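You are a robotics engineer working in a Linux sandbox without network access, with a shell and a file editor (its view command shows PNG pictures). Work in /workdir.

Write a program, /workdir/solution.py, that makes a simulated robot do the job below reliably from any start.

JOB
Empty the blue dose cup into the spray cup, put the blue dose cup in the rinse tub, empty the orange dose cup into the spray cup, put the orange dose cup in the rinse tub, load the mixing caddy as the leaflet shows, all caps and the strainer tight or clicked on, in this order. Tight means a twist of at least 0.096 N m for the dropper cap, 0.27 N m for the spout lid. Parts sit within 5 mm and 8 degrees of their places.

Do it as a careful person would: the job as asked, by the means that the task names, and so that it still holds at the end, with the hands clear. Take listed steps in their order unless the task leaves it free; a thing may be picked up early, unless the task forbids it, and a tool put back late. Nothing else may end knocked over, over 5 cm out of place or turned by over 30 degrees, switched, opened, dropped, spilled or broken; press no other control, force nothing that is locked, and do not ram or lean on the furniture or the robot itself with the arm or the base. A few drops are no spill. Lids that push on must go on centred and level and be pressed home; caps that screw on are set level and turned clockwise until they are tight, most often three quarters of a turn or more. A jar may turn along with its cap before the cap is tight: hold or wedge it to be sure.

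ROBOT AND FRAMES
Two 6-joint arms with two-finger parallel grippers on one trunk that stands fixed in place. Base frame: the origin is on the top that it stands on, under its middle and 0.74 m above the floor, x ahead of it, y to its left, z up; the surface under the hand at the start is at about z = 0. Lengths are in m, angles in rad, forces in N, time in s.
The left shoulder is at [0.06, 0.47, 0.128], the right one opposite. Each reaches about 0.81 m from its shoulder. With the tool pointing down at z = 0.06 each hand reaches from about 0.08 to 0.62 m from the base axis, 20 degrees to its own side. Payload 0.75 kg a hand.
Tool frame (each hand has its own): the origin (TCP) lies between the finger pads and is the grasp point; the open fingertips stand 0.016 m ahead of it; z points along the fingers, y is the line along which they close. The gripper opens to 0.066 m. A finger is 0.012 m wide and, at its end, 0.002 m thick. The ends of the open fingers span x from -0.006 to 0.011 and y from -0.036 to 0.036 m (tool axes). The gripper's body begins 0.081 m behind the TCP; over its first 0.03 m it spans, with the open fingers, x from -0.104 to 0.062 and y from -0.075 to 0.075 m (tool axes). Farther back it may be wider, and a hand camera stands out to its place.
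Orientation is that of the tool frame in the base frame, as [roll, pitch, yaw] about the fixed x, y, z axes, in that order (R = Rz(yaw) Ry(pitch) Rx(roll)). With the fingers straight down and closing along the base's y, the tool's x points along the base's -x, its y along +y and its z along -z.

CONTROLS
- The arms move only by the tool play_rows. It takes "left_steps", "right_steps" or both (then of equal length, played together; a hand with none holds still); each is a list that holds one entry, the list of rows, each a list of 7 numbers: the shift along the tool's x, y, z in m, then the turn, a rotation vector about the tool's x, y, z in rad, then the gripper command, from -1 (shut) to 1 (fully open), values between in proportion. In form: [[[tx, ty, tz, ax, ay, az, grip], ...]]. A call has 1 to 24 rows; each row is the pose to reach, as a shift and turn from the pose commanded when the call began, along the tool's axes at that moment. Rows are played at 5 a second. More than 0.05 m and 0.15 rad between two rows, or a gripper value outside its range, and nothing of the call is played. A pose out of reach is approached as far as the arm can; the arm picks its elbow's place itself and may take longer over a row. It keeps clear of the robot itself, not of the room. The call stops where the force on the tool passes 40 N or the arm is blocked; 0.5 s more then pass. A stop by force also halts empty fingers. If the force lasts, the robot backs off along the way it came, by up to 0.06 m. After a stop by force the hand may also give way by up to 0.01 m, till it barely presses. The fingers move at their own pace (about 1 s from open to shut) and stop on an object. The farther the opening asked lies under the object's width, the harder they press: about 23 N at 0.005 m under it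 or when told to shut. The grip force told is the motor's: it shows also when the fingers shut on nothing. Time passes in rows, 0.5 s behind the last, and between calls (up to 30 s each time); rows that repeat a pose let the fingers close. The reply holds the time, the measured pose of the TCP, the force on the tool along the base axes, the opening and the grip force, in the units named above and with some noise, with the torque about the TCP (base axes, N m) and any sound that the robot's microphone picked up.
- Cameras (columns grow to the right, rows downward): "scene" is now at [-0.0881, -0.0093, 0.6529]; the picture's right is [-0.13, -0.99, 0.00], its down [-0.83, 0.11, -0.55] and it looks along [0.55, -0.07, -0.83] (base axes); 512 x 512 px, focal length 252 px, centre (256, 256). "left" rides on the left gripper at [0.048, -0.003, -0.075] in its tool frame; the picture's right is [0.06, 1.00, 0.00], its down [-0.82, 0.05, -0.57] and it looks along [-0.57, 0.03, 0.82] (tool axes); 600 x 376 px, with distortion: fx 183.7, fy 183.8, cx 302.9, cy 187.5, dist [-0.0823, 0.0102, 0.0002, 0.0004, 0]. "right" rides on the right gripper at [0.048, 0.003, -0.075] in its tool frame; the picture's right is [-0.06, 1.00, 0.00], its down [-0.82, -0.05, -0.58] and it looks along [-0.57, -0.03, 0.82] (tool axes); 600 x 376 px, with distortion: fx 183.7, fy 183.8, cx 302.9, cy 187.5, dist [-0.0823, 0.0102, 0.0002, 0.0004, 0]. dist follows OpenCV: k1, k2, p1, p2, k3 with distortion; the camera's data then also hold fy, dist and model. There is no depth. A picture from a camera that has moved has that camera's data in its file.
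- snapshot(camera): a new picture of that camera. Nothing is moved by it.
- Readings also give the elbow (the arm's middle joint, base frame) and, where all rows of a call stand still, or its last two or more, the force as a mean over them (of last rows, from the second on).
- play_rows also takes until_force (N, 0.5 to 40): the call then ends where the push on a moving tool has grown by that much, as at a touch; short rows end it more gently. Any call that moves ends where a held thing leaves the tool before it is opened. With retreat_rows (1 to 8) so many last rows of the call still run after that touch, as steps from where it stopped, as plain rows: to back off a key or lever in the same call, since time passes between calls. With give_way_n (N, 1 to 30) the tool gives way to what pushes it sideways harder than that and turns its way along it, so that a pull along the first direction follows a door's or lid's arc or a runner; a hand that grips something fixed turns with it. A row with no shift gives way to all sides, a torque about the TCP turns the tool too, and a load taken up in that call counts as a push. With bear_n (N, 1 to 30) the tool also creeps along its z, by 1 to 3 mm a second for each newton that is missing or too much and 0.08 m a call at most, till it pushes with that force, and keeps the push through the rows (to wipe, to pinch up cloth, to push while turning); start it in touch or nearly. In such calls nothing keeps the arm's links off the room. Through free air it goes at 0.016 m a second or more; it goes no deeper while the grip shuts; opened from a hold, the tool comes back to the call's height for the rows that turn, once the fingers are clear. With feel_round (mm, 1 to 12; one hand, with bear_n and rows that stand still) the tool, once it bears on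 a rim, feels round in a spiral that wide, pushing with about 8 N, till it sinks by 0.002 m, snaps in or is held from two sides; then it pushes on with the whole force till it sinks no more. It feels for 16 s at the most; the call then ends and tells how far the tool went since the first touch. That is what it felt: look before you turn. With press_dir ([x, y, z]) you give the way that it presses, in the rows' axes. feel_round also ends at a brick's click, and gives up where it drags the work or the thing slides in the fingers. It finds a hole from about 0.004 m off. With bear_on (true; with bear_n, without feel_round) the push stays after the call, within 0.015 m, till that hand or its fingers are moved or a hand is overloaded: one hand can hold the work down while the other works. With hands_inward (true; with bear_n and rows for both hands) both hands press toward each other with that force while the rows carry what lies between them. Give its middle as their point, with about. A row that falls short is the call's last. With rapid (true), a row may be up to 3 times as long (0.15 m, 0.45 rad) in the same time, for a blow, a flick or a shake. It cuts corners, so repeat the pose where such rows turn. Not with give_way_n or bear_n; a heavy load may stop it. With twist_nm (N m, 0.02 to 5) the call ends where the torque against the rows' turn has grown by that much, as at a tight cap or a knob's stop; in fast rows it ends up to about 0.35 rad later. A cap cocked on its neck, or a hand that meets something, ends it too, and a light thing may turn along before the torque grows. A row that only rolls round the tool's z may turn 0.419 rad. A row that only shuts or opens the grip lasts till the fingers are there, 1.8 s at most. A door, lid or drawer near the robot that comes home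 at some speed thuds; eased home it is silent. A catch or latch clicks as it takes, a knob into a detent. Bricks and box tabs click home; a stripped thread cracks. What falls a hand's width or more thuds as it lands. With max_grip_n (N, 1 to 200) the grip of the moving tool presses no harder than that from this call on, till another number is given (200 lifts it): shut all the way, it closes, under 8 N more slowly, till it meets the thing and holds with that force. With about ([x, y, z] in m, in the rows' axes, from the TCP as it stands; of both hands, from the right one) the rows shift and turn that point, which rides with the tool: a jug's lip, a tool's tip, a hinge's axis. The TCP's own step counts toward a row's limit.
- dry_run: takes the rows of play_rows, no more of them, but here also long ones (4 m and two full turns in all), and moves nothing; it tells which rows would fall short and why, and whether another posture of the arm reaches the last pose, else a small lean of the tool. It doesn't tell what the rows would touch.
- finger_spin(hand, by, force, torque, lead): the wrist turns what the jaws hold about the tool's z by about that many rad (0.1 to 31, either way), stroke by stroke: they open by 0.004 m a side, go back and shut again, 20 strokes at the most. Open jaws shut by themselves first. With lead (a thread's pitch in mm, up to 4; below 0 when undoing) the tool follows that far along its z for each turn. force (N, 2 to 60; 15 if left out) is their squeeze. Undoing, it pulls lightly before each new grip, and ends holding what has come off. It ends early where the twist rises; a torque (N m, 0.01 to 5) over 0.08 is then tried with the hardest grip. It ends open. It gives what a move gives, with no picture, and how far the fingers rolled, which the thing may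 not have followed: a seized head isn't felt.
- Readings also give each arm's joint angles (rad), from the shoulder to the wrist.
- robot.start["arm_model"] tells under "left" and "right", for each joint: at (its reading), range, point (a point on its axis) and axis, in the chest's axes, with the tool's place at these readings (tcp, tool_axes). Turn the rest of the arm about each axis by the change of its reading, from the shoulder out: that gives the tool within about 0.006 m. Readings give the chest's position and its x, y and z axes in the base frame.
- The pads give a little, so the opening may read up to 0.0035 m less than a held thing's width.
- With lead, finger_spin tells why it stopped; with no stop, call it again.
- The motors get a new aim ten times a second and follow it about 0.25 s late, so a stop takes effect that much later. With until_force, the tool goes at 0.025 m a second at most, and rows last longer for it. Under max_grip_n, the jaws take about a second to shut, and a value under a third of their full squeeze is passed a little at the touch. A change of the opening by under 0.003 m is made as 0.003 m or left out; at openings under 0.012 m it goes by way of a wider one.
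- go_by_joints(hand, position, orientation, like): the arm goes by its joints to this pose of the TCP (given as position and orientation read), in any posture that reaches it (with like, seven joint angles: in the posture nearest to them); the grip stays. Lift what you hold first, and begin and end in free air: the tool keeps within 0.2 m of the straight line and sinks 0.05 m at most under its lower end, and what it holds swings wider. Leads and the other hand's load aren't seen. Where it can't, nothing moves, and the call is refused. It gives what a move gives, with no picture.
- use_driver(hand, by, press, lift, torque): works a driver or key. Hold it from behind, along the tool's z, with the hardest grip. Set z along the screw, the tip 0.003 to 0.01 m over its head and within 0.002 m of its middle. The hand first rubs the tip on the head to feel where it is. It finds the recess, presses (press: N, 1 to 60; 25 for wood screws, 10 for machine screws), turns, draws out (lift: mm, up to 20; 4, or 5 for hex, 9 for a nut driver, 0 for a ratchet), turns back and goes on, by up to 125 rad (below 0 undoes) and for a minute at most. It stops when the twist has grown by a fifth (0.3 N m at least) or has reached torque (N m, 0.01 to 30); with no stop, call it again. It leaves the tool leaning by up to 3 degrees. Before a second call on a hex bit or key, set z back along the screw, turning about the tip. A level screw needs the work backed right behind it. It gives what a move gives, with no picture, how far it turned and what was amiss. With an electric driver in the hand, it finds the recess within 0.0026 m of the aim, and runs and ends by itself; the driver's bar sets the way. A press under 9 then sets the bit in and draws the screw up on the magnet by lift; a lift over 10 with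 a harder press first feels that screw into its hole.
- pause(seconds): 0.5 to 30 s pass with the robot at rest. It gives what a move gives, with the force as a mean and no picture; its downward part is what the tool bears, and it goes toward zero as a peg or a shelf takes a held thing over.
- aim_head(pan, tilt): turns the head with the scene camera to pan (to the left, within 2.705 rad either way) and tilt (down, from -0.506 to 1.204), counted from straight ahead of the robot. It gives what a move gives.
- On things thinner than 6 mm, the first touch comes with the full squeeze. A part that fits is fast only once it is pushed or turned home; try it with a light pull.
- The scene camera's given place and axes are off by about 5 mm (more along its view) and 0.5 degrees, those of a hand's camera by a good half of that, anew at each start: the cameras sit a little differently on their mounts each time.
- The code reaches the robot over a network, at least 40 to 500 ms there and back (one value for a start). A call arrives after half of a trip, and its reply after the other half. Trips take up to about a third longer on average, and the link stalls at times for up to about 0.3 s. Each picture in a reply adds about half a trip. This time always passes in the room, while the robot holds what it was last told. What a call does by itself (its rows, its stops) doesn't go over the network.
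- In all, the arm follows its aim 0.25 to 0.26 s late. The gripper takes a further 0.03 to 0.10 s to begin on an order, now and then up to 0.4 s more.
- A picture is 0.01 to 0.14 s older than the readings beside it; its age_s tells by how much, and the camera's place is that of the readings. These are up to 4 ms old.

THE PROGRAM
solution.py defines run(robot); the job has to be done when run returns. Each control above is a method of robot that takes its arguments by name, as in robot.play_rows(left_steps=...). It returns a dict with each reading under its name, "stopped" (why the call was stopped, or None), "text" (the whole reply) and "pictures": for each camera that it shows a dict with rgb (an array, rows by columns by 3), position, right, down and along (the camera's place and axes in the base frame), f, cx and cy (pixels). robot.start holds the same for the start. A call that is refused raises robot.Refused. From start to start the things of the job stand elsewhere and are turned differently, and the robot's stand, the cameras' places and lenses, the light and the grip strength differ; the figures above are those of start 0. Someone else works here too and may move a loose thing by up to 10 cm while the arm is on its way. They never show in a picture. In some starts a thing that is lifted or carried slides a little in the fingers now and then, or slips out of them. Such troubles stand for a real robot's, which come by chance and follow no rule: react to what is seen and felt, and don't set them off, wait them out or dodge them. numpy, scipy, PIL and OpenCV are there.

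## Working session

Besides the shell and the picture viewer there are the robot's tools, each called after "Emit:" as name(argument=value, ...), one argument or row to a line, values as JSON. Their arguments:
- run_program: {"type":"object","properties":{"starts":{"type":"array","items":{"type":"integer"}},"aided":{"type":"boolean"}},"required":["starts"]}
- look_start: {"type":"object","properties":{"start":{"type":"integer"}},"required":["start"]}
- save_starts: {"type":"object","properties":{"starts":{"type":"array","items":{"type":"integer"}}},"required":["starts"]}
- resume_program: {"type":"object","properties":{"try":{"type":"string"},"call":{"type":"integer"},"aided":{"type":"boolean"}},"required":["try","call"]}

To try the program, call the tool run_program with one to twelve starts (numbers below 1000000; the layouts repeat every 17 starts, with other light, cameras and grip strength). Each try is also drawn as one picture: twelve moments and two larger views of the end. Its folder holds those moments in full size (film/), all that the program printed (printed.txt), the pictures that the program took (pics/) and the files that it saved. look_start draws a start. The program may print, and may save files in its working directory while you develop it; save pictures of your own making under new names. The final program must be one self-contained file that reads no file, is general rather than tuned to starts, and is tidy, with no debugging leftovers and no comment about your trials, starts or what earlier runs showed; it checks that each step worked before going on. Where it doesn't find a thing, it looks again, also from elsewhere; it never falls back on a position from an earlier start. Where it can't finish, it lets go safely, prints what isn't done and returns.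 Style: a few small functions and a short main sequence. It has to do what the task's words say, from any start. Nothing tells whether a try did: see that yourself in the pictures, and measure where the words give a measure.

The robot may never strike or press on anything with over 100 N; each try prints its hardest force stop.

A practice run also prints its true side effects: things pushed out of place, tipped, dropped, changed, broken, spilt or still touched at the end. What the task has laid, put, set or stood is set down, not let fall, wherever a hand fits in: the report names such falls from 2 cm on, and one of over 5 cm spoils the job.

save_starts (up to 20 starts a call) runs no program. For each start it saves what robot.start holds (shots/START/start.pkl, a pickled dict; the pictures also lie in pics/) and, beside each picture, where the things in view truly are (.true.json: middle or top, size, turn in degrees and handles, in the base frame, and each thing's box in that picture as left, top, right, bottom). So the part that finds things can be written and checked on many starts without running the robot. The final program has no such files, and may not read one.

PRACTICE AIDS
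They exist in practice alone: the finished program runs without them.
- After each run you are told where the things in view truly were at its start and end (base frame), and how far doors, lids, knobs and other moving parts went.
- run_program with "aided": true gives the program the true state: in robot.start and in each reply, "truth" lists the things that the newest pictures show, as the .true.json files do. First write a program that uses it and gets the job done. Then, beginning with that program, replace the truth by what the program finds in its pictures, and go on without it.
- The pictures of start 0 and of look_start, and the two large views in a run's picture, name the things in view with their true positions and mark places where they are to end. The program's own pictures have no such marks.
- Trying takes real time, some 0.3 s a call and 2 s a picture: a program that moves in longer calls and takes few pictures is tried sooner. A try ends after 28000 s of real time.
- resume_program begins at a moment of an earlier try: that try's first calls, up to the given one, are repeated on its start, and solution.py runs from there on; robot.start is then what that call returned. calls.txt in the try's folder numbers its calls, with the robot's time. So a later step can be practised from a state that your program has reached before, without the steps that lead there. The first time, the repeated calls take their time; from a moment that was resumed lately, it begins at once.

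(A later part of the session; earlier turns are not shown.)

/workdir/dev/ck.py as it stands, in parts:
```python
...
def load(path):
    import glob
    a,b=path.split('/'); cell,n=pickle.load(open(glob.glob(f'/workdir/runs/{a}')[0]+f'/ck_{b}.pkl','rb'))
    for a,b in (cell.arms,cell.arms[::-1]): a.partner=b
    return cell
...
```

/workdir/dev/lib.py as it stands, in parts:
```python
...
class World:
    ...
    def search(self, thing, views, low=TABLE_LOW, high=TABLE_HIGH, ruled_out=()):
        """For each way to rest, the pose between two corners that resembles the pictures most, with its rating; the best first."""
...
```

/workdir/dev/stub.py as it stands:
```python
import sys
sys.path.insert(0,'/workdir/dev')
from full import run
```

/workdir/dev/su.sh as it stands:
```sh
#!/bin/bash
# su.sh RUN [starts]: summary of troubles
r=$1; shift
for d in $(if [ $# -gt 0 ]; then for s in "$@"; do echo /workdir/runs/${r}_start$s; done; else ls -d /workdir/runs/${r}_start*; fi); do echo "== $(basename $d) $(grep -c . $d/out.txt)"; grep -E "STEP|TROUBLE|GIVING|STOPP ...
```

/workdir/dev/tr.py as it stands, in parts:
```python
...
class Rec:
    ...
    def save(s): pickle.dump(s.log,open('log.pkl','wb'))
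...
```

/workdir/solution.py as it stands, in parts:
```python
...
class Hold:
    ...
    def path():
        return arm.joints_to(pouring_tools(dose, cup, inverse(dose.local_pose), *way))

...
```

View /workdir/runs/051_start130/film.png

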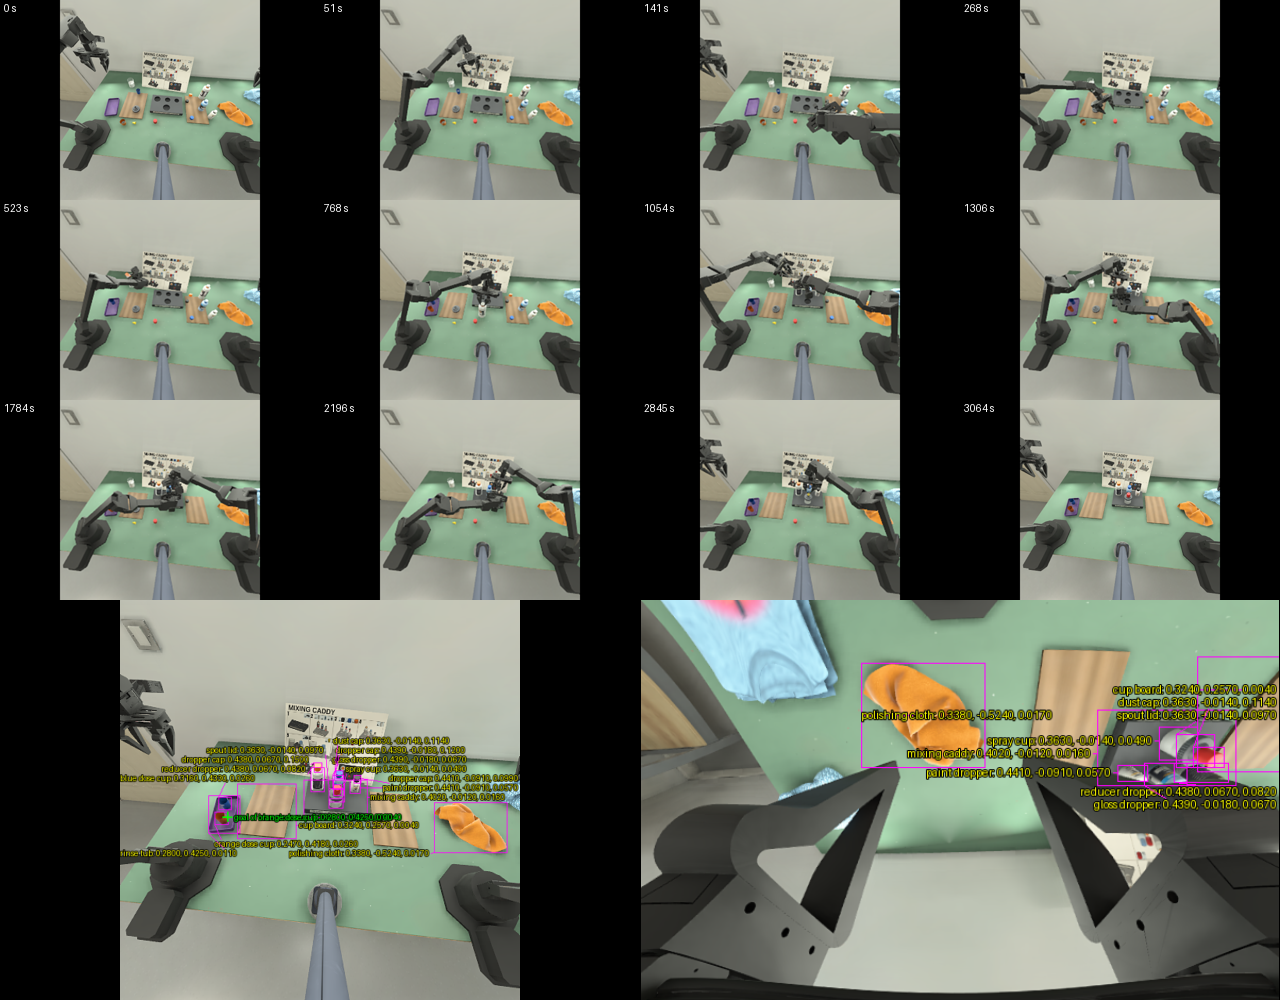

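```bash
cd /workdir/dev; cp stub.py ../solution.py
```

```text
(no output)
```

Emit:
run_program(
  starts=[130,140,141,142,143,144,145,146],
  aided=true,
)

```text
start 130: the program ran to its end; ended at 2528 s after 967 calls; force stops 0; side effects: none; picture: runs/052_start130/film.png
truly, at the start (base frame, m): blue dose cup middle [0.443, 0.248, 0.03], turned 162.0 degrees; spray cup middle [0.535, 0.338, 0.041], turned -111.0 degrees; rinse tub inside top [0.28, 0.426, 0.004], turned -78.0 degrees; orange dose cup middle [0.152, 0.289, 0.022], turned 1.0 degrees; mixing caddy middle [0.34, -0.008, 0.016], turned -90.0 degrees; reducer dropper middle [0.451, -0.307, 0.082], turned 175.0 degrees; gloss dropper middle [0.329, -0.282, 0.067], turned -90.0 degrees; paint dropper middle [0.268, -0.343, 0.049], turned -97.0 degrees; dropper cap middle [0.463, -0.212, 0.015], turned 29.0 degrees; dropper cap middle [0.241, -0.199, 0.018], turned 90.0 degrees; dropper cap middle [0.392, -0.177, 0.018], turned -91.0 degrees; spout lid middle [0.274, 0.23, 0.025], turned 145.0 degrees; paint strainer middle [0.164, 0.218, 0.007], turned 154.0 degrees; dust cap middle [0.188, 0.067, 0.014], turned -157.0 degrees; polishing cloth middle [0.338, -0.524, 0.017], its own corners [[0.346, -0.533, 0.001], [0.391, -0.439, 0.001], [0.364, -0.452, 0.034], [0.264, -0.656, 0.001]], 26% lying open; rinse tub middle [0.28, 0.426, 0.011], turned -78.0 degrees
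truly, at the end (base frame, m): blue dose cup middle [0.315, 0.433, 0.026], turned -124.0 degrees; spray cup middle [0.302, -0.007, 0.049], turned -150.0 degrees; rinse tub inside top [0.28, 0.425, 0.004], turned -78.0 degrees; orange dose cup middle [0.248, 0.418, 0.026], turned 74.0 degrees; mixing caddy middle [0.34, -0.007, 0.016], turned -90.0 degrees; reducer dropper middle [0.38, 0.074, 0.082], turned -147.0 degrees; gloss dropper middle [0.379, -0.011, 0.067], turned -66.0 degrees; paint dropper middle [0.378, -0.087, 0.057], turned -85.0 degrees; dropper cap middle [0.38, 0.074, 0.15], turned -118.0 degrees; dropper cap middle [0.379, -0.011, 0.12], turned -41.0 degrees; dropper cap middle [0.378, -0.087, 0.099], turned 96.0 degrees; spout lid middle [0.302, -0.007, 0.097], turned 137.0 degrees; dust cap middle [0.302, -0.007, 0.114], turned -128.0 degrees; polishing cloth middle [0.338, -0.524, 0.017], its own corners [[0.346, -0.533, 0.001], [0.391, -0.439, 0.001], [0.364, -0.452, 0.034], [0.264, -0.656, 0.001]], 26% lying open; rinse tub middle [0.28, 0.425, 0.011], turned -78.0 degrees; cup board middle [0.324, 0.257, 0.004], turned -90.0 degrees
DONE 24
real 1606 cpu 192 calls 964

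start 140: the program ran to its end; ended at 2740 s after 1066 calls; force stops 0; side effects: none; picture: runs/052_start140/film.png
truly, at the start (base frame, m): blue dose cup middle [0.256, 0.176, 0.03], turned 156.0 degrees; spray cup middle [0.458, -0.158, 0.041], turned -89.0 degrees; rinse tub inside top [0.291, 0.334, 0.004], turned -77.0 degrees; orange dose cup middle [0.41, 0.139, 0.03], turned 28.0 degrees; mixing caddy middle [0.316, -0.1, 0.016], turned -97.0 degrees; reducer dropper middle [0.457, -0.383, 0.082], turned -105.0 degrees; gloss dropper middle [0.333, -0.378, 0.067], turned -90.0 degrees; paint dropper middle [0.291, -0.455, 0.049], turned 178.0 degrees; dropper cap middle [0.423, -0.477, 0.01], turned -52.0 degrees; dropper cap middle [0.245, -0.295, 0.018], turned 90.0 degrees; dropper cap middle [0.482, -0.302, 0.013], turned -95.0 degrees; spout lid middle [0.098, 0.136, 0.017], turned 114.0 degrees; paint strainer middle [0.416, 0.07, 0.016], turned -22.0 degrees; dust cap middle [0.494, 0.211, 0.014], turned -99.0 degrees; cup board middle [0.336, 0.15, 0.004], turned -90.0 degrees; bottle board middle [0.336, -0.34, 0.004], turned -90.0 degrees
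truly, at the end (base frame, m): blue dose cup middle [0.327, 0.343, 0.026], turned 105.0 degrees; spray cup middle [0.279, -0.094, 0.049], turned -118.0 degrees; rinse tub inside top [0.291, 0.334, 0.004], turned -77.0 degrees; orange dose cup middle [0.259, 0.327, 0.026], turned -84.0 degrees; mixing caddy middle [0.316, -0.1, 0.016], turned -97.0 degrees; reducer dropper middle [0.363, -0.024, 0.082], turned -62.0 degrees; gloss dropper middle [0.352, -0.109, 0.067], turned -51.0 degrees; paint dropper middle [0.344, -0.183, 0.057], turned -140.0 degrees; dropper cap middle [0.363, -0.024, 0.15], turned -178.0 degrees; dropper cap middle [0.352, -0.109, 0.12], turned -72.0 degrees; dropper cap middle [0.344, -0.183, 0.099], turned 104.0 degrees; spout lid middle [0.279, -0.094, 0.097], turned 92.0 degrees; dust cap middle [0.279, -0.094, 0.114], turned 19.0 degrees; rinse tub middle [0.291, 0.334, 0.011], turned -77.0 degrees; bottle board middle [0.336, -0.34, 0.004], turned -90.0 degrees; polishing cloth middle [0.338, -0.624, 0.017], its own corners [[0.346, -0.633, 0.001], [0.391, -0.539, 0.001], [0.364, -0.552, 0.034], [0.264, -0.756, 0.001]], 26% lying open
DONE 24
real 1763 cpu 227 calls 1053

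start 141: the program ran to its end; ended at 2717 s after 1117 calls; force stops 0; side effects: none; picture: runs/052_start141/film.png
truly, at the start (base frame, m): blue dose cup middle [0.536, 0.324, 0.022], turned 68.0 degrees; spray cup middle [0.196, 0.014, 0.041], turned -21.0 degrees; rinse tub inside top [0.303, 0.438, 0.004], turned -85.0 degrees; orange dose cup middle [0.436, 0.225, 0.03], turned 19.0 degrees; mixing caddy middle [0.336, 0.0, 0.016], turned -90.0 degrees; reducer dropper middle [0.094, -0.103, 0.074], turned -43.0 degrees; gloss dropper middle [0.333, -0.278, 0.067], turned -90.0 degrees; paint dropper middle [0.104, -0.321, 0.049], turned -3.0 degrees; dropper cap middle [0.452, -0.124, 0.01], turned 53.0 degrees; dropper cap middle [0.245, -0.195, 0.018], turned 90.0 degrees; dropper cap middle [0.312, -0.206, 0.018], turned -49.0 degrees; spout lid middle [0.446, 0.303, 0.025], turned -166.0 degrees; paint strainer middle [0.182, 0.37, 0.007], turned 176.0 degrees; dust cap middle [0.337, 0.37, 0.014], turned 0.0 degrees; polishing cloth middle [0.338, -0.524, 0.017], its own corners [[0.346, -0.533, 0.001], [0.391, -0.439, 0.001], [0.364, -0.452, 0.034], [0.264, -0.656, 0.001]], 26% lying open; cup board middle [0.336, 0.25, 0.004], turned -90.0 degrees
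truly, at the end (base frame, m): blue dose cup middle [0.337, 0.442, 0.026], turned -44.0 degrees; spray cup middle [0.297, 0.002, 0.049], turned -8.0 degrees; rinse tub inside top [0.303, 0.438, 0.004], turned -85.0 degrees; orange dose cup middle [0.267, 0.438, 0.026], turned 37.0 degrees; mixing caddy middle [0.336, 0.001, 0.016], turned -90.0 degrees; reducer dropper middle [0.373, 0.082, 0.082], turned 15.0 degrees; gloss dropper middle [0.373, -0.005, 0.067], turned -70.0 degrees; paint dropper middle [0.375, -0.08, 0.057], turned -28.0 degrees; dropper cap middle [0.373, 0.082, 0.15], turned 162.0 degrees; dropper cap middle [0.373, -0.005, 0.12], turned -101.0 degrees; dropper cap middle [0.375, -0.08, 0.099], turned 139.0 degrees; spout lid middle [0.297, 0.002, 0.097], turned 167.0 degrees; dust cap middle [0.297, 0.002, 0.114], turned -3.0 degrees; polishing cloth middle [0.338, -0.524, 0.017], its own corners [[0.346, -0.533, 0.001], [0.391, -0.439, 0.001], [0.364, -0.452, 0.034], [0.264, -0.656, 0.001]], 26% lying open; rinse tub middle [0.303, 0.438, 0.011], turned -85.0 degrees; cup board middle [0.336, 0.25, 0.004], turned -90.0 degrees
DONE 24
real 1722 cpu 201 calls 1117

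start 142: the program ran to its end; ended at 2281 s after 1011 calls; force stops 0; side effects: none; picture: runs/052_start142/film.png
truly, at the start (base frame, m): blue dose cup middle [0.492, 0.224, 0.022], turned 177.0 degrees; spray cup middle [0.252, 0.128, 0.049], turned 71.0 degrees; rinse tub inside top [0.288, 0.386, 0.004], turned -101.0 degrees; orange dose cup middle [0.466, 0.339, 0.022], turned 6.0 degrees; mixing caddy middle [0.336, -0.05, 0.016], turned -90.0 degrees; reducer dropper middle [0.568, -0.334, 0.025], turned 93.0 degrees; gloss dropper middle [0.333, -0.328, 0.067], turned -90.0 degrees; paint dropper middle [0.133, -0.346, 0.018], turned 91.0 degrees; dropper cap middle [0.381, -0.267, 0.018], turned 168.0 degrees; dropper cap middle [0.245, -0.245, 0.018], turned 90.0 degrees; dropper cap middle [0.465, -0.094, 0.01], turned -177.0 degrees; spout lid middle [0.153, 0.199, 0.021], turned -4.0 degrees; paint strainer middle [0.26, 0.276, 0.015], turned -112.0 degrees; dust cap middle [0.304, 0.28, 0.022], turned -84.0 degrees; polishing cloth middle [0.338, -0.574, 0.017], its own corners [[0.346, -0.583, 0.001], [0.391, -0.489, 0.001], [0.364, -0.502, 0.034], [0.264, -0.706, 0.001]], 26% lying open; cup board middle [0.307, 0.204, 0.004], turned -95.0 degrees
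truly, at the end (base frame, m): blue dose cup middle [0.324, 0.379, 0.026], turned -103.0 degrees; spray cup middle [0.299, -0.049, 0.049], turned 82.0 degrees; rinse tub inside top [0.288, 0.386, 0.004], turned -101.0 degrees; orange dose cup middle [0.255, 0.393, 0.026], turned 56.0 degrees; mixing caddy middle [0.336, -0.05, 0.016], turned -90.0 degrees; reducer dropper middle [0.375, 0.03, 0.082], turned -96.0 degrees; gloss dropper middle [0.374, -0.055, 0.067], turned -67.0 degrees; paint dropper middle [0.374, -0.129, 0.057], turned 158.0 degrees; dropper cap middle [0.375, 0.03, 0.15], turned 152.0 degrees; dropper cap middle [0.374, -0.055, 0.12], turned -88.0 degrees; dropper cap middle [0.374, -0.129, 0.099], turned -48.0 degrees; spout lid middle [0.299, -0.049, 0.097], turned -16.0 degrees; dust cap middle [0.299, -0.049, 0.114], turned -92.0 degrees; rinse tub middle [0.288, 0.386, 0.011], turned -101.0 degrees; polishing cloth middle [0.338, -0.574, 0.017], its own corners [[0.346, -0.583, 0.001], [0.391, -0.489, 0.001], [0.364, -0.502, 0.034], [0.264, -0.706, 0.001]], 26% lying open; bottle board middle [0.336, -0.29, 0.004], turned -90.0 degrees
DONE 24
real 1568 cpu 227 calls 1011

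start 143: the program ran to its end; ended at 2292 s after 1111 calls; force stops 0; side effects: none; picture: runs/052_start143/film.png
truly, at the start (base frame, m): blue dose cup middle [0.383, 0.274, 0.03], turned -16.0 degrees; spray cup middle [0.287, 0.316, 0.049], turned -54.0 degrees; rinse tub inside top [0.309, 0.422, 0.004], turned -86.0 degrees; orange dose cup middle [0.078, 0.328, 0.022], turned -22.0 degrees; mixing caddy middle [0.336, 0.0, 0.016], turned -90.0 degrees; reducer dropper middle [0.465, -0.134, 0.074], turned 28.0 degrees; gloss dropper middle [0.333, -0.278, 0.067], turned -90.0 degrees; paint dropper middle [0.283, -0.38, 0.049], turned 37.0 degrees; dropper cap middle [0.472, 0.059, 0.01], turned 53.0 degrees; dropper cap middle [0.245, -0.195, 0.018], turned 90.0 degrees; dropper cap middle [0.164, -0.152, 0.01], turned 158.0 degrees; spout lid middle [0.049, 0.167, 0.017], turned 6.0 degrees; paint strainer middle [0.483, 0.243, 0.007], turned -94.0 degrees; dust cap middle [0.19, 0.097, 0.014], turned 159.0 degrees; polishing cloth middle [0.338, -0.524, 0.017], its own corners [[0.346, -0.533, 0.001], [0.391, -0.439, 0.001], [0.364, -0.452, 0.034], [0.264, -0.656, 0.001]], 26% lying open; cup board middle [0.336, 0.25, 0.004], turned -90.0 degrees
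truly, at the end (base frame, m): blue dose cup middle [0.344, 0.425, 0.026], turned -30.0 degrees; spray cup middle [0.299, 0.002, 0.049], turned -75.0 degrees; rinse tub inside top [0.309, 0.422, 0.004], turned -86.0 degrees; orange dose cup middle [0.274, 0.42, 0.026], turned 57.0 degrees; mixing caddy middle [0.338, 0.001, 0.016], turned -90.0 degrees; reducer dropper middle [0.376, 0.081, 0.082], turned 42.0 degrees; gloss dropper middle [0.376, -0.004, 0.067], turned -67.0 degrees; paint dropper middle [0.376, -0.079, 0.057], turned 69.0 degrees; dropper cap middle [0.376, 0.081, 0.15], turned -124.0 degrees; dropper cap middle [0.376, -0.004, 0.12], turned -120.0 degrees; dropper cap middle [0.376, -0.079, 0.099], turned -138.0 degrees; spout lid middle [0.299, 0.002, 0.097], turned 19.0 degrees; dust cap middle [0.299, 0.002, 0.114], turned 174.0 degrees; polishing cloth middle [0.338, -0.524, 0.017], its own corners [[0.346, -0.533, 0.001], [0.391, -0.439, 0.001], [0.364, -0.452, 0.034], [0.264, -0.656, 0.001]], 26% lying open; rinse tub middle [0.309, 0.422, 0.011], turned -86.0 degrees; cup board middle [0.336, 0.25, 0.004], turned -90.0 degrees
DONE 24
real 1589 cpu 203 calls 1108

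start 144: the program ran to its end; ended at 2718 s after 1100 calls; force stops 0; side effects: none; picture: runs/052_start144/film.png
truly, at the start (base frame, m): blue dose cup middle [0.531, 0.206, 0.022], turned -82.0 degrees; spray cup middle [0.155, -0.042, 0.041], turned -68.0 degrees; rinse tub inside top [0.275, 0.308, 0.004], turned -91.0 degrees; orange dose cup middle [0.077, 0.126, 0.022], turned 84.0 degrees; mixing caddy middle [0.286, -0.1, 0.016], turned -90.0 degrees; reducer dropper middle [0.425, -0.068, 0.074], turned 111.0 degrees; gloss dropper middle [0.283, -0.378, 0.067], turned -90.0 degrees; paint dropper middle [0.185, -0.474, 0.049], turned 2.0 degrees; dropper cap middle [0.503, -0.362, 0.01], turned 11.0 degrees; dropper cap middle [0.195, -0.295, 0.018], turned 90.0 degrees; dropper cap middle [0.428, 0.019, 0.01], turned 162.0 degrees; spout lid middle [0.156, 0.145, 0.024], turned 100.0 degrees; paint strainer middle [0.384, 0.069, 0.015], turned 143.0 degrees; dust cap middle [0.307, 0.202, 0.022], turned -26.0 degrees; cup board middle [0.286, 0.15, 0.004], turned -90.0 degrees; polishing cloth middle [0.288, -0.624, 0.017], its own corners [[0.296, -0.633, 0.001], [0.341, -0.539, 0.001], [0.314, -0.552, 0.034], [0.214, -0.756, 0.001]], 26% lying open
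truly, at the end (base frame, m): blue dose cup middle [0.312, 0.307, 0.026], turned 153.0 degrees; spray cup middle [0.25, -0.099, 0.049], turned -133.0 degrees; rinse tub inside top [0.276, 0.307, 0.004], turned -91.0 degrees; orange dose cup middle [0.242, 0.308, 0.026], turned 51.0 degrees; mixing caddy middle [0.286, -0.1, 0.016], turned -90.0 degrees; reducer dropper middle [0.323, -0.021, 0.082], turned 124.0 degrees; gloss dropper middle [0.323, -0.105, 0.067], turned -56.0 degrees; paint dropper middle [0.325, -0.181, 0.057], turned 57.0 degrees; dropper cap middle [0.323, -0.021, 0.15], turned 157.0 degrees; dropper cap middle [0.323, -0.105, 0.12], turned -84.0 degrees; dropper cap middle [0.325, -0.181, 0.099], turned -8.0 degrees; spout lid middle [0.25, -0.099, 0.097], turned -146.0 degrees; dust cap middle [0.25, -0.099, 0.114], turned 179.0 degrees; polishing cloth middle [0.288, -0.624, 0.017], its own corners [[0.296, -0.633, 0.001], [0.341, -0.539, 0.001], [0.314, -0.552, 0.034], [0.214, -0.756, 0.001]], 26% lying open; bottle board middle [0.286, -0.34, 0.004], turned -90.0 degrees; rinse tub middle [0.276, 0.307, 0.011], turned -91.0 degrees
DONE 24
real 1823 cpu 279 calls 1094

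start 145: the program ran to its end; ended at 2288 s after 1047 calls; force stops 0; side effects: none; picture: runs/052_start145/film.png
truly, at the start (base frame, m): blue dose cup middle [0.59, 0.233, 0.022], turned -22.0 degrees; spray cup middle [0.306, 0.196, 0.049], turned -55.0 degrees; rinse tub inside top [0.332, 0.443, 0.004], turned -85.0 degrees; orange dose cup middle [0.333, 0.334, 0.03], turned -120.0 degrees; mixing caddy middle [0.326, -0.002, 0.016], turned -88.0 degrees; reducer dropper middle [0.13, -0.168, 0.074], turned -170.0 degrees; gloss dropper middle [0.333, -0.278, 0.067], turned -90.0 degrees; paint dropper middle [0.235, -0.345, 0.049], turned 10.0 degrees; dropper cap middle [0.206, 0.093, 0.01], turned -84.0 degrees; dropper cap middle [0.245, -0.195, 0.018], turned 90.0 degrees; dropper cap middle [0.441, -0.151, 0.014], turned -153.0 degrees; spout lid middle [0.405, 0.206, 0.025], turned -70.0 degrees; paint strainer middle [0.215, 0.252, 0.015], turned 1.0 degrees; dust cap middle [0.449, 0.033, 0.014], turned -54.0 degrees; polishing cloth middle [0.338, -0.524, 0.017], its own corners [[0.346, -0.533, 0.001], [0.391, -0.439, 0.001], [0.364, -0.452, 0.034], [0.264, -0.656, 0.001]], 26% lying open; cup board middle [0.329, 0.246, 0.004], turned -89.0 degrees
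truly, at the end (base frame, m): blue dose cup middle [0.367, 0.446, 0.026], turned -123.0 degrees; spray cup middle [0.286, -0.004, 0.049], turned -70.0 degrees; rinse tub inside top [0.332, 0.443, 0.004], turned -85.0 degrees; orange dose cup middle [0.297, 0.44, 0.026], turned -95.0 degrees; mixing caddy middle [0.325, -0.002, 0.016], turned -88.0 degrees; reducer dropper middle [0.36, 0.078, 0.082], turned 174.0 degrees; gloss dropper middle [0.364, -0.005, 0.067], turned -64.0 degrees; paint dropper middle [0.366, -0.08, 0.057], turned 23.0 degrees; dropper cap middle [0.36, 0.078, 0.15], turned 91.0 degrees; dropper cap middle [0.364, -0.005, 0.12], turned -66.0 degrees; dropper cap middle [0.366, -0.08, 0.099], turned -5.0 degrees; spout lid middle [0.286, -0.004, 0.097], turned -87.0 degrees; dust cap middle [0.286, -0.004, 0.114], turned -102.0 degrees; polishing cloth middle [0.338, -0.524, 0.017], its own corners [[0.346, -0.533, 0.001], [0.391, -0.439, 0.001], [0.364, -0.452, 0.034], [0.264, -0.656, 0.001]], 26% lying open; rinse tub middle [0.332, 0.443, 0.011], turned -85.0 degrees; cup board middle [0.329, 0.247, 0.004], turned -89.0 degrees
DONE 24
real 1506 cpu 202 calls 1043

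start 146: the program ran to its end; ended at 2155 s after 992 calls; force stops 0; side effects: none; picture: runs/052_start146/film.png
truly, at the start (base frame, m): blue dose cup middle [0.439, 0.059, 0.022], turned -101.0 degrees; spray cup middle [0.243, 0.152, 0.049], turned 12.0 degrees; rinse tub inside top [0.264, 0.374, 0.004], turned -92.0 degrees; orange dose cup middle [0.109, 0.166, 0.022], turned 114.0 degrees; mixing caddy middle [0.297, -0.037, 0.016], turned -88.0 degrees; reducer dropper middle [0.368, -0.299, 0.082], turned 57.0 degrees; gloss dropper middle [0.297, -0.327, 0.067], turned -94.0 degrees; paint dropper middle [0.065, -0.313, 0.049], turned 170.0 degrees; dropper cap middle [0.206, -0.303, 0.018], turned 31.0 degrees; dropper cap middle [0.215, -0.238, 0.018], turned 86.0 degrees; dropper cap middle [0.455, 0.005, 0.01], turned -14.0 degrees; spout lid middle [0.138, 0.053, 0.017], turned 76.0 degrees; paint strainer middle [0.297, 0.281, 0.015], turned 4.0 degrees; dust cap middle [0.133, 0.234, 0.018], turned -65.0 degrees; polishing cloth middle [0.288, -0.574, 0.017], its own corners [[0.296, -0.583, 0.001], [0.341, -0.489, 0.001], [0.314, -0.502, 0.034], [0.214, -0.706, 0.001]], 26% lying open; cup board middle [0.275, 0.21, 0.004], turned -85.0 degrees
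truly, at the end (base frame, m): blue dose cup middle [0.3, 0.373, 0.026], turned 121.0 degrees; spray cup middle [0.262, -0.043, 0.049], turned 39.0 degrees; rinse tub inside top [0.264, 0.374, 0.004], turned -92.0 degrees; orange dose cup middle [0.229, 0.376, 0.026], turned 172.0 degrees; mixing caddy middle [0.298, -0.041, 0.016], turned -88.0 degrees; reducer dropper middle [0.333, 0.041, 0.082], turned 90.0 degrees; gloss dropper middle [0.337, -0.044, 0.067], turned -60.0 degrees; paint dropper middle [0.339, -0.12, 0.057], turned 137.0 degrees; dropper cap middle [0.333, 0.041, 0.15], turned -57.0 degrees; dropper cap middle [0.337, -0.044, 0.12], turned -84.0 degrees; dropper cap middle [0.339, -0.12, 0.099], turned 174.0 degrees; spout lid middle [0.262, -0.043, 0.097], turned 0.0 degrees; dust cap middle [0.262, -0.043, 0.114], turned 33.0 degrees; polishing cloth middle [0.288, -0.574, 0.017], its own corners [[0.296, -0.583, 0.001], [0.341, -0.489, 0.001], [0.314, -0.502, 0.034], [0.214, -0.706, 0.001]], 26% lying open; rinse tub middle [0.264, 0.374, 0.011], turned -92.0 degrees; bottle board middle [0.303, -0.289, 0.004], turned -94.0 degrees
DONE 24
real 1519 cpu 201 calls 989
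```

```bash
cd /workdir/dev; cp ../bak/solution_051.py ../solution.py; bash su.sh 052 | grep -v "DONE\|STEP 23"
```

```text
== 052_start130 775
== 052_start140 863
== 052_start141 820
== 052_start142 820
== 052_start143 840
== 052_start144 892
[ 522] STEP 11 screw the black cap on the paint
   [ 525] TROUBLE the black cap is not where it was
[ 794] STEP 14 screw the spout lid on the spray cup
   [ 849] TROUBLE the spout lid is not where it was
== 052_start145 800
== 052_start146 780
```

```bash
cd /workdir; md5sum solution.py bak/solution_051.py; cd runs/051_start130; ls pics | head -6; python3 - <<'E'
import json,glob,os,numpy as np
calls=[l.split() for l in open('calls.txt')]
files=sorted((f for f in glob.glob('pics/*.json') if not os.path.basename(f).startswith('000_') and '.true' not in f),key=lambda f:int(os.path.basename(f).split('_')[0]))
snaps=[int(c[0]) for c in calls if c[3]=='snapshot']
print(len(files),len(snaps))
P={n:(os.path.basename(f)[:-5],np.round(json.load(open(f))['position'],2).tolist()) for n,f in zip(snaps,files)}
for c in calls:
    n=int(c[0])
    if c[3]=='go_by_joints' and n>4:
        prev=max(s for s in snaps if s<n); print(n,c[1],P[prev])
print([ (n,P[n][0]) for n in snaps if 'scene' in P[n][0]])
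E
```

```text
72c2fec74108c5d4162263e50abfe7d9  solution.py
72c2fec74108c5d4162263e50abfe7d9  bak/solution_051.py
000_left.json
000_left.png
000_right.json
000_right.png
000_scene.json
000_scene.png
270 270
235 717.5 ('275_left', [0.21, 0.08, 0.23])
237 724.1 ('275_left', [0.21, 0.08, 0.23])
465 1280.2 ('512_left', [0.39, 0.03, 0.23])
475 1297.8 ('525_left', [0.38, 0.03, 0.23])
485 1320.8 ('539_left', [0.37, 0.08, 0.26])
667 1765.2 ('724_right', [0.45, -0.01, 0.22])
676 1780.0 ('733_right', [0.45, -0.01, 0.22])
687 1804.5 ('746_right', [0.44, -0.01, 0.25])
826 2163.5 ('887_right', [0.4, -0.1, 0.19])
839 2187.4 ('896_right', [0.41, -0.1, 0.19])
849 2209.2 ('913_right', [0.41, -0.08, 0.24])
1005 2584.0 ('1069_left', [0.4, 0.01, 0.18])
1014 2601.4 ('1079_left', [0.4, 0.01, 0.17])
1025 2628.2 ('1091_left', [0.4, -0.02, 0.21])
1093 2806.4 ('1150_right', [0.38, -0.01, 0.25])
1125 2894.4 ('1193_right', [0.32, -0.06, 0.23])
[(5, '006_scene'), (203, '245_scene')]
```

```bash
cd /workdir; md5sum solution.py bak/solution_051.py; wc solution.py; ls; ls tries 2>/dev/null | tail -30
```

```text
72c2fec74108c5d4162263e50abfe7d9  solution.py
72c2fec74108c5d4162263e50abfe7d9  bak/solution_051.py
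  2335  14014 114845 solution.py
bak
dev
pics
runs
shots
solution.py
src
start0
view
```

```bash
cd /workdir; ls runs | tail -30; ls runs/051_start130; sed -n 225,250p runs/051_start130/calls.txt | cut -c1-260
```

```text
050_start118
050_start119
050_start120
050_start121
050_start122
050_start123
050_start124
050_start125
050_start126
050_start127
051_start128
051_start129
051_start130
051_start131
051_start132
051_start133
051_start134
051_start135
051_start136
051_start137
051_start138
051_start139
052_start130
052_start140
052_start141
052_start142
052_start143
052_start144
052_start145
052_start146
calls.txt
film
film.png
pics
printed.txt
solution.py
225 693.1 s play_rows
226 693.5 s snapshot
227 699.4 s play_rows
228 705.8 s play_rows
229 706.2 s snapshot
230 708.8 s play_rows
231 709.2 s snapshot
232 711.9 s play_rows
233 714.1 s play_rows
234 716.2 s play_rows
235 717.5 s go_by_joints
236 722.9 s play_rows
237 724.1 s go_by_joints
238 728.1 s play_rows
239 728.6 s snapshot
240 733.9 s play_rows
241 734.3 s snapshot
242 741.3 s play_rows
243 742.7 s play_rows
244 750.0 s play_rows
245 750.5 s snapshot
246 753.2 s play_rows
247 755.0 s play_rows
248 755.4 s snapshot
249 758.4 s play_rows
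250 760.2 s play_rows
```

```bash
cd /workdir; grep -n "go_by_joints" src/*.py | head; grep -n "def \(lift_off\|retreat\|limber\|unwind\|stalled\|relax\)" src/*.py; sed -n 195,240p runs/051_start130/calls.txt | cut -c1-100; ls runs/051_start130/pics | sed -n 130,220p | tr '\n' ' '
```

```text
src/p5_motion.py:59:            self.read(self.robot.go_by_joints(hand=self.name, position=tool[:3, 3].tolist(), orientation=angles.tolist(),
src/p7_handling.py:323:def lift_off(cell, arm):
195 599.1 s play_rows
196 599.6 s snapshot
197 604.3 s play_rows
198 604.8 s snapshot
199 610.9 s play_rows
200 611.4 s snapshot
201 618.7 s play_rows
202 620.2 s play_rows
203 620.7 s snapshot
204 625.3 s play_rows
205 625.8 s snapshot
206 631.7 s play_rows
207 632.2 s snapshot
208 638.9 s play_rows
209 641.7 s play_rows
210 642.2 s snapshot
211 649.2 s play_rows
212 649.7 s snapshot
213 654.9 s play_rows
214 655.4 s snapshot
215 661.7 s play_rows
216 662.2 s snapshot
217 668.1 s play_rows
218 679.7 s play_rows
219 682.0 s play_rows
220 682.5 s snapshot
221 684.9 s play_rows
222 686.9 s play_rows
223 688.7 s play_rows
224 690.6 s play_rows
225 693.1 s play_rows
226 693.5 s snapshot
227 699.4 s play_rows
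228 705.8 s play_rows
229 706.2 s snapshot
230 708.8 s play_rows
231 709.2 s snapshot
232 711.9 s play_rows
233 714.1 s play_rows
234 716.2 s play_rows
235 717.5 s go_by_joints
236 722.9 s play_rows
237 724.1 s go_by_joints
238 728.1 s play_rows
239 728.6 s snapshot
240 733.9 s play_rows
114_left.png 1150_right.json 1150_right.png 116_left.json 116_left.png 1170_right.json 1170_right.png 1172_right.json 1172_right.png 1176_right.json 1176_right.png 1185_right.json 1185_right.png 1187_right.json 1187_right.png 1191_right.json 1191_right.png 1193_right.json 1193_right.png 1198_left.json 1198_left.png 119_left.json 119_left.png 1206_right.json 1206_right.png 1211_right.json 1211_right.png 121_left.json 121_left.png 1221_left.json 1221_left.png 1223_left.json 1223_left.png 1227_right.json 1227_right.png 1230_right.json 1230_right.png 1234_right.json 1234_right.png 1236_right.json 1236_right.png 1239_right.json 1239_right.png 123_left.json 123_left.png 1241_right.json 1241_right.png 1245_left.json 1245_left.png 1247_left.json 1247_left.png 1250_left.json 1250_left.png 1252_left.json 1252_left.png 126_left.json 126_left.png 128_left.json 128_left.png 130_left.json 130_left.png 133_left.json 133_left.png 135_left.json 135_left.png 137_left.json 137_left.png 140_left.json 140_left.png 143_left.json 143_left.png 145_left.json 145_left.png 155_left.json 155_left.png 160_left.json 160_left.png 162_left.json 162_left.png 171_left.json 171_left.png 176_left.json 176_left.png 183_left.json 183_left.png 186_left.json 186_left.png 189_left.json 189_left.png 194_left.json 194_left.png 
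```

View /workdir/runs/051_start130/film.png

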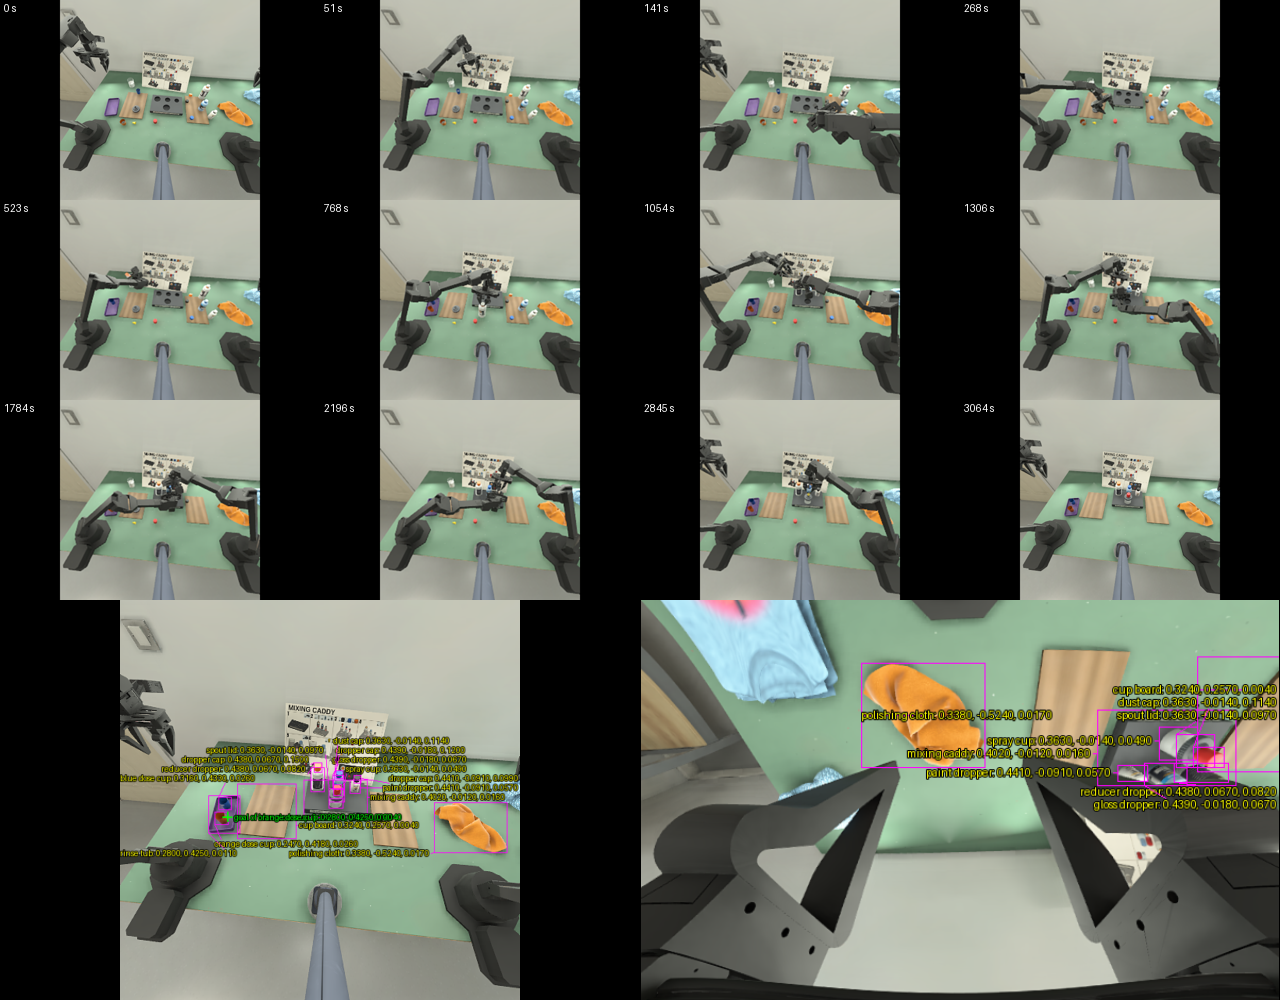

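```bash
cd /workdir; sed -n 1,140p src/p5_motion.py
```

```text
# ---------------------------------------------------------------- moving an arm

STIFFNESS = np.array([43, 265, 227, 10, 37, 10])
HOME = np.array([0, -0.45, 1.65, 0, 1.9, 0])
SAFE_BODY_GAP = 0.039  # a hand that would come nearer to the robot's body may be refused


def subdivided(waypoints, pace):
    """The joint waypoints after the first, with more between them so that the tool steps no farther than the pace."""
    steps = []
    for start, end in zip(waypoints[:-1], waypoints[1:]):
        tools = link_poses(np.linspace(start, end, 9))[2]
        ways = gap(tools[:-1], tools[1:])
        count = 8 * max(norm(ways[:, :3]).max(), norm(ways[:, 3:]).max() / 3, np.abs(end - start).max() / 50) / pace
        steps.append(np.linspace(start, end, int(count) + 2)[1:])
    return np.concatenate(steps)


def straight(start, end, spacing=0.01):
    """Poses on the straight way from one pose to another, the first left out."""
    way = gap(start, end)
    count = int(max(norm(way[:3]), norm(way[3:]) / 8) / spacing) + 1
    return start @ nudge(np.linspace(0, 1, count + 1)[1:, None] * way)


def told_tool(reply, side):
    return pose_of(reply[side + "_position"], Rotation.from_euler("xyz", reply[side + "_orientation"]).as_matrix())


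class Arm(ArmModel):
    """Drives an arm so that it comes to rest where it should, in spite of its joints' friction."""

    def __init__(self, robot, belief, name):
        super().__init__(belief, name, inverse(told_tool(robot.start, name)) @ told_camera(robot.start["pictures"][name]))
        self.robot, self.opening, self.learned, self.snaps = robot, OPENING, np.zeros((2, 6)), 0
        self.partner = self.stopped = self.grip = None
        self.read(robot.start)
        self.guess_command()

    def read(self, reply):
        self.q = joints_for(inverse(self.told_shoulder) @ told_tool(reply, self.name))
        self.width, self.reply = reply[self.name + "_width"], reply
        self.snaps += "snap" in reply["text"].partition("heard:")[2]

    def nominal_tool(self, q):
        return self.told_shoulder @ link_poses(q)[2]

    def guess_command(self):
        """At the start and after any stop, the commanded pose is only roughly known."""
        self.command, self.adrift = np.minimum(self.q + self.lead(self.q, 0), JOINTS_HIGH + 0.03), True

    def fix_command(self):
        """Makes the commanded pose known by commanding it as a whole, which the robot may refuse near the other arm."""
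        tool = self.nominal_tool(self.command)
        angles = Rotation.from_matrix(tool[:3, :3]).as_euler("xyz")
        with suppress(self.robot.Refused):
            self.read(self.robot.go_by_joints(hand=self.name, position=tool[:3, 3].tolist(), orientation=angles.tolist(),
                                              like=self.reply[self.name + "_joint angles"]))
            self.adrift = False

    def rows_to(self, commands, opening):
        """Joint commands as the robot takes them: steps from the commanded pose, with the fingers' opening."""
        steps = gap(self.nominal_tool(self.command), self.nominal_tool(commands))
        return {self.name + "_steps": [np.c_[steps, np.full(len(steps), 2 * opening / OPENING - 1)].tolist()]}

    def send(self, commands, **options):
        """Plays joint commands as rows; false if the robot stopped on the way."""
        if self.adrift:
            self.fix_command()
        commands = subdivided([self.command, *commands], 0.044)
        for first in range(0, len(commands), 24):
            batch = commands[first:first + 24]
            self.read(self.robot.play_rows(**self.rows_to(batch, self.opening), **options))
            self.partner.read(self.reply)
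            self.command = batch[-1]
            if self.reply["stopped"] or "out of reach" in self.reply["text"]:
                self.stopped = self.reply["stopped"] or "out of reach"
                self.guess_command()
                self.partner.guess_command()
                return False
        return True

    def body_gap(self, q, opening):
        """How near the hand comes to the robot's own body."""
        hand = np.concatenate([carry(pose, shape.skin) for shape, pose in self.bodies(q, opening)[:-2]], -2)
        return clearance(hand, FIXTURES).min(-1)

    def is_allowed(self, tool, opening, spare):
        """Asks whether the robot would let the hand take a pose, with some room to spare."""
        if self.body_gap(self.joints_to(tool), opening) > SAFE_BODY_GAP:
            return True
        if abs(self.width - opening) > 4 * MM:
            self.set_fingers(opening)
        nearer = shift(*spare * unit((self.told_shoulder - tool)[:3, 3] * (1, 1, 0))) @ tool
        return "no clear posture" not in self.robot.dry_run(**self.rows_to(self.joints_to(nearer[None]), opening))["text"]

    def lead(self, q, way):
        """How far a command has to lie beyond each joint to move it down (-1), to hold it (0) or to move it up (1)."""
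        shoulder = max(0.015 * np.sin(q[1] + q[2]) + 0.018 * np.sin(q[1] + UPPER_BEND), 0.004)
        sag = np.array([0, -shoulder, -0.008, 0, 0, 0]) + self.learned[0]
        friction = np.array([0.003, 0.9 * shoulder, 0.008, 0.002, 0.003, 0.003]) + self.learned[1]
        return sag + way * friction

    def jacobian(self):
        """Shift and turn of the TCP, in the base's axes, for each joint."""
        tools = self.nominal_tool(self.q + 1e-6 * np.eye(7, 6))
        return np.kron(np.eye(2), tools[-1, :3, :3]) @ gap(tools[-1], tools[:-1]).T / 1e-6

    def follow(self, waypoints, pace=0.035, free=True, push=None, **options):
        """Goes through joint waypoints. In free air it learns the friction; in touch it can keep pushing with a force."""
        bias = 0 if push is None else self.jacobian()[:3].T @ push / STIFFNESS
        least = np.array([0.5, 0.7, 0.7, 1, 1, 2]) * (0.001 if push is None else 0.004)
        way, previous, commands = np.zeros(6), self.q, []
        for q in subdivided([self.q, *waypoints], pace):
            moves = np.abs(q - previous) > least
            way, previous = np.where(moves, np.sign(q - previous), way), np.where(moves, q, previous)
            commands.append(q + self.lead(q, way) + bias)
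        arrived = self.send(commands + commands[-1:] * 2 + [q + self.lead(q, 0) + bias], **options)
        if arrived and free and push is None:
            lesson = np.array([0.3 * way ** 2, 0.12 * way]) * (q - self.q)
            self.learned = np.clip(self.learned + lesson, [[-0.04], [-0.003]], [[0.04], [0.004]])
        return arrived

    def go(self, waypoints, pace, **options):
        if not self.follow(waypoints, pace, **options):
            raise Trouble(f"the {self.name} arm was stopped: {self.stopped}")

    def glide(self, tool, pace=0.02, **options):
        """Moves the tool on a straight line."""
        path = self.joints_to(straight(self.tool, tool, min(pace, 0.01)))
        if (limit_room(path) < -0.05).any():
            raise Trouble(f"the {self.name} arm cannot reach there")
        self.go(path, pace, **options)

    def settle(self, tool, tolerance, point=(0, 0, 0), pace=0.02):
        """Goes straight to a pose and corrects until a point of the tool is near enough to where it should be; height counts half."""
        for _ in range(6):
            self.glide(tool, pace)
```

```bash
cd /workdir; python3 - <<'E'
import glob,re,json
from PIL import Image, ImageDraw
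fs=sorted(glob.glob('runs/051_start130/pics/*.png'),key=lambda f:int(re.search(r'/(\d+)_',f.replace('runs/051_start130','')).group(1)))
sel=[f for f in fs if 255<=int(re.search(r'pics/(\d+)_',f).group(1))<=295]
W=Image.new('RGB',(450*3,282*((len(sel)+2)//3)))
for i,f in enumerate(sel):
    im=Image.open(f).convert('RGB').resize((450,282)); d=ImageDraw.Draw(im)
    j=json.load(open(f[:-4]+'.json'))
    d.text((4,4),f.split('/')[-1]+' '+str([round(x,3) for x in j['position']]),fill=(255,0,0))
    W.paste(im,(450*(i%3),282*(i//3)))
W.save('view/d130.png'); print(len(sel))
E
```

```text
10
```

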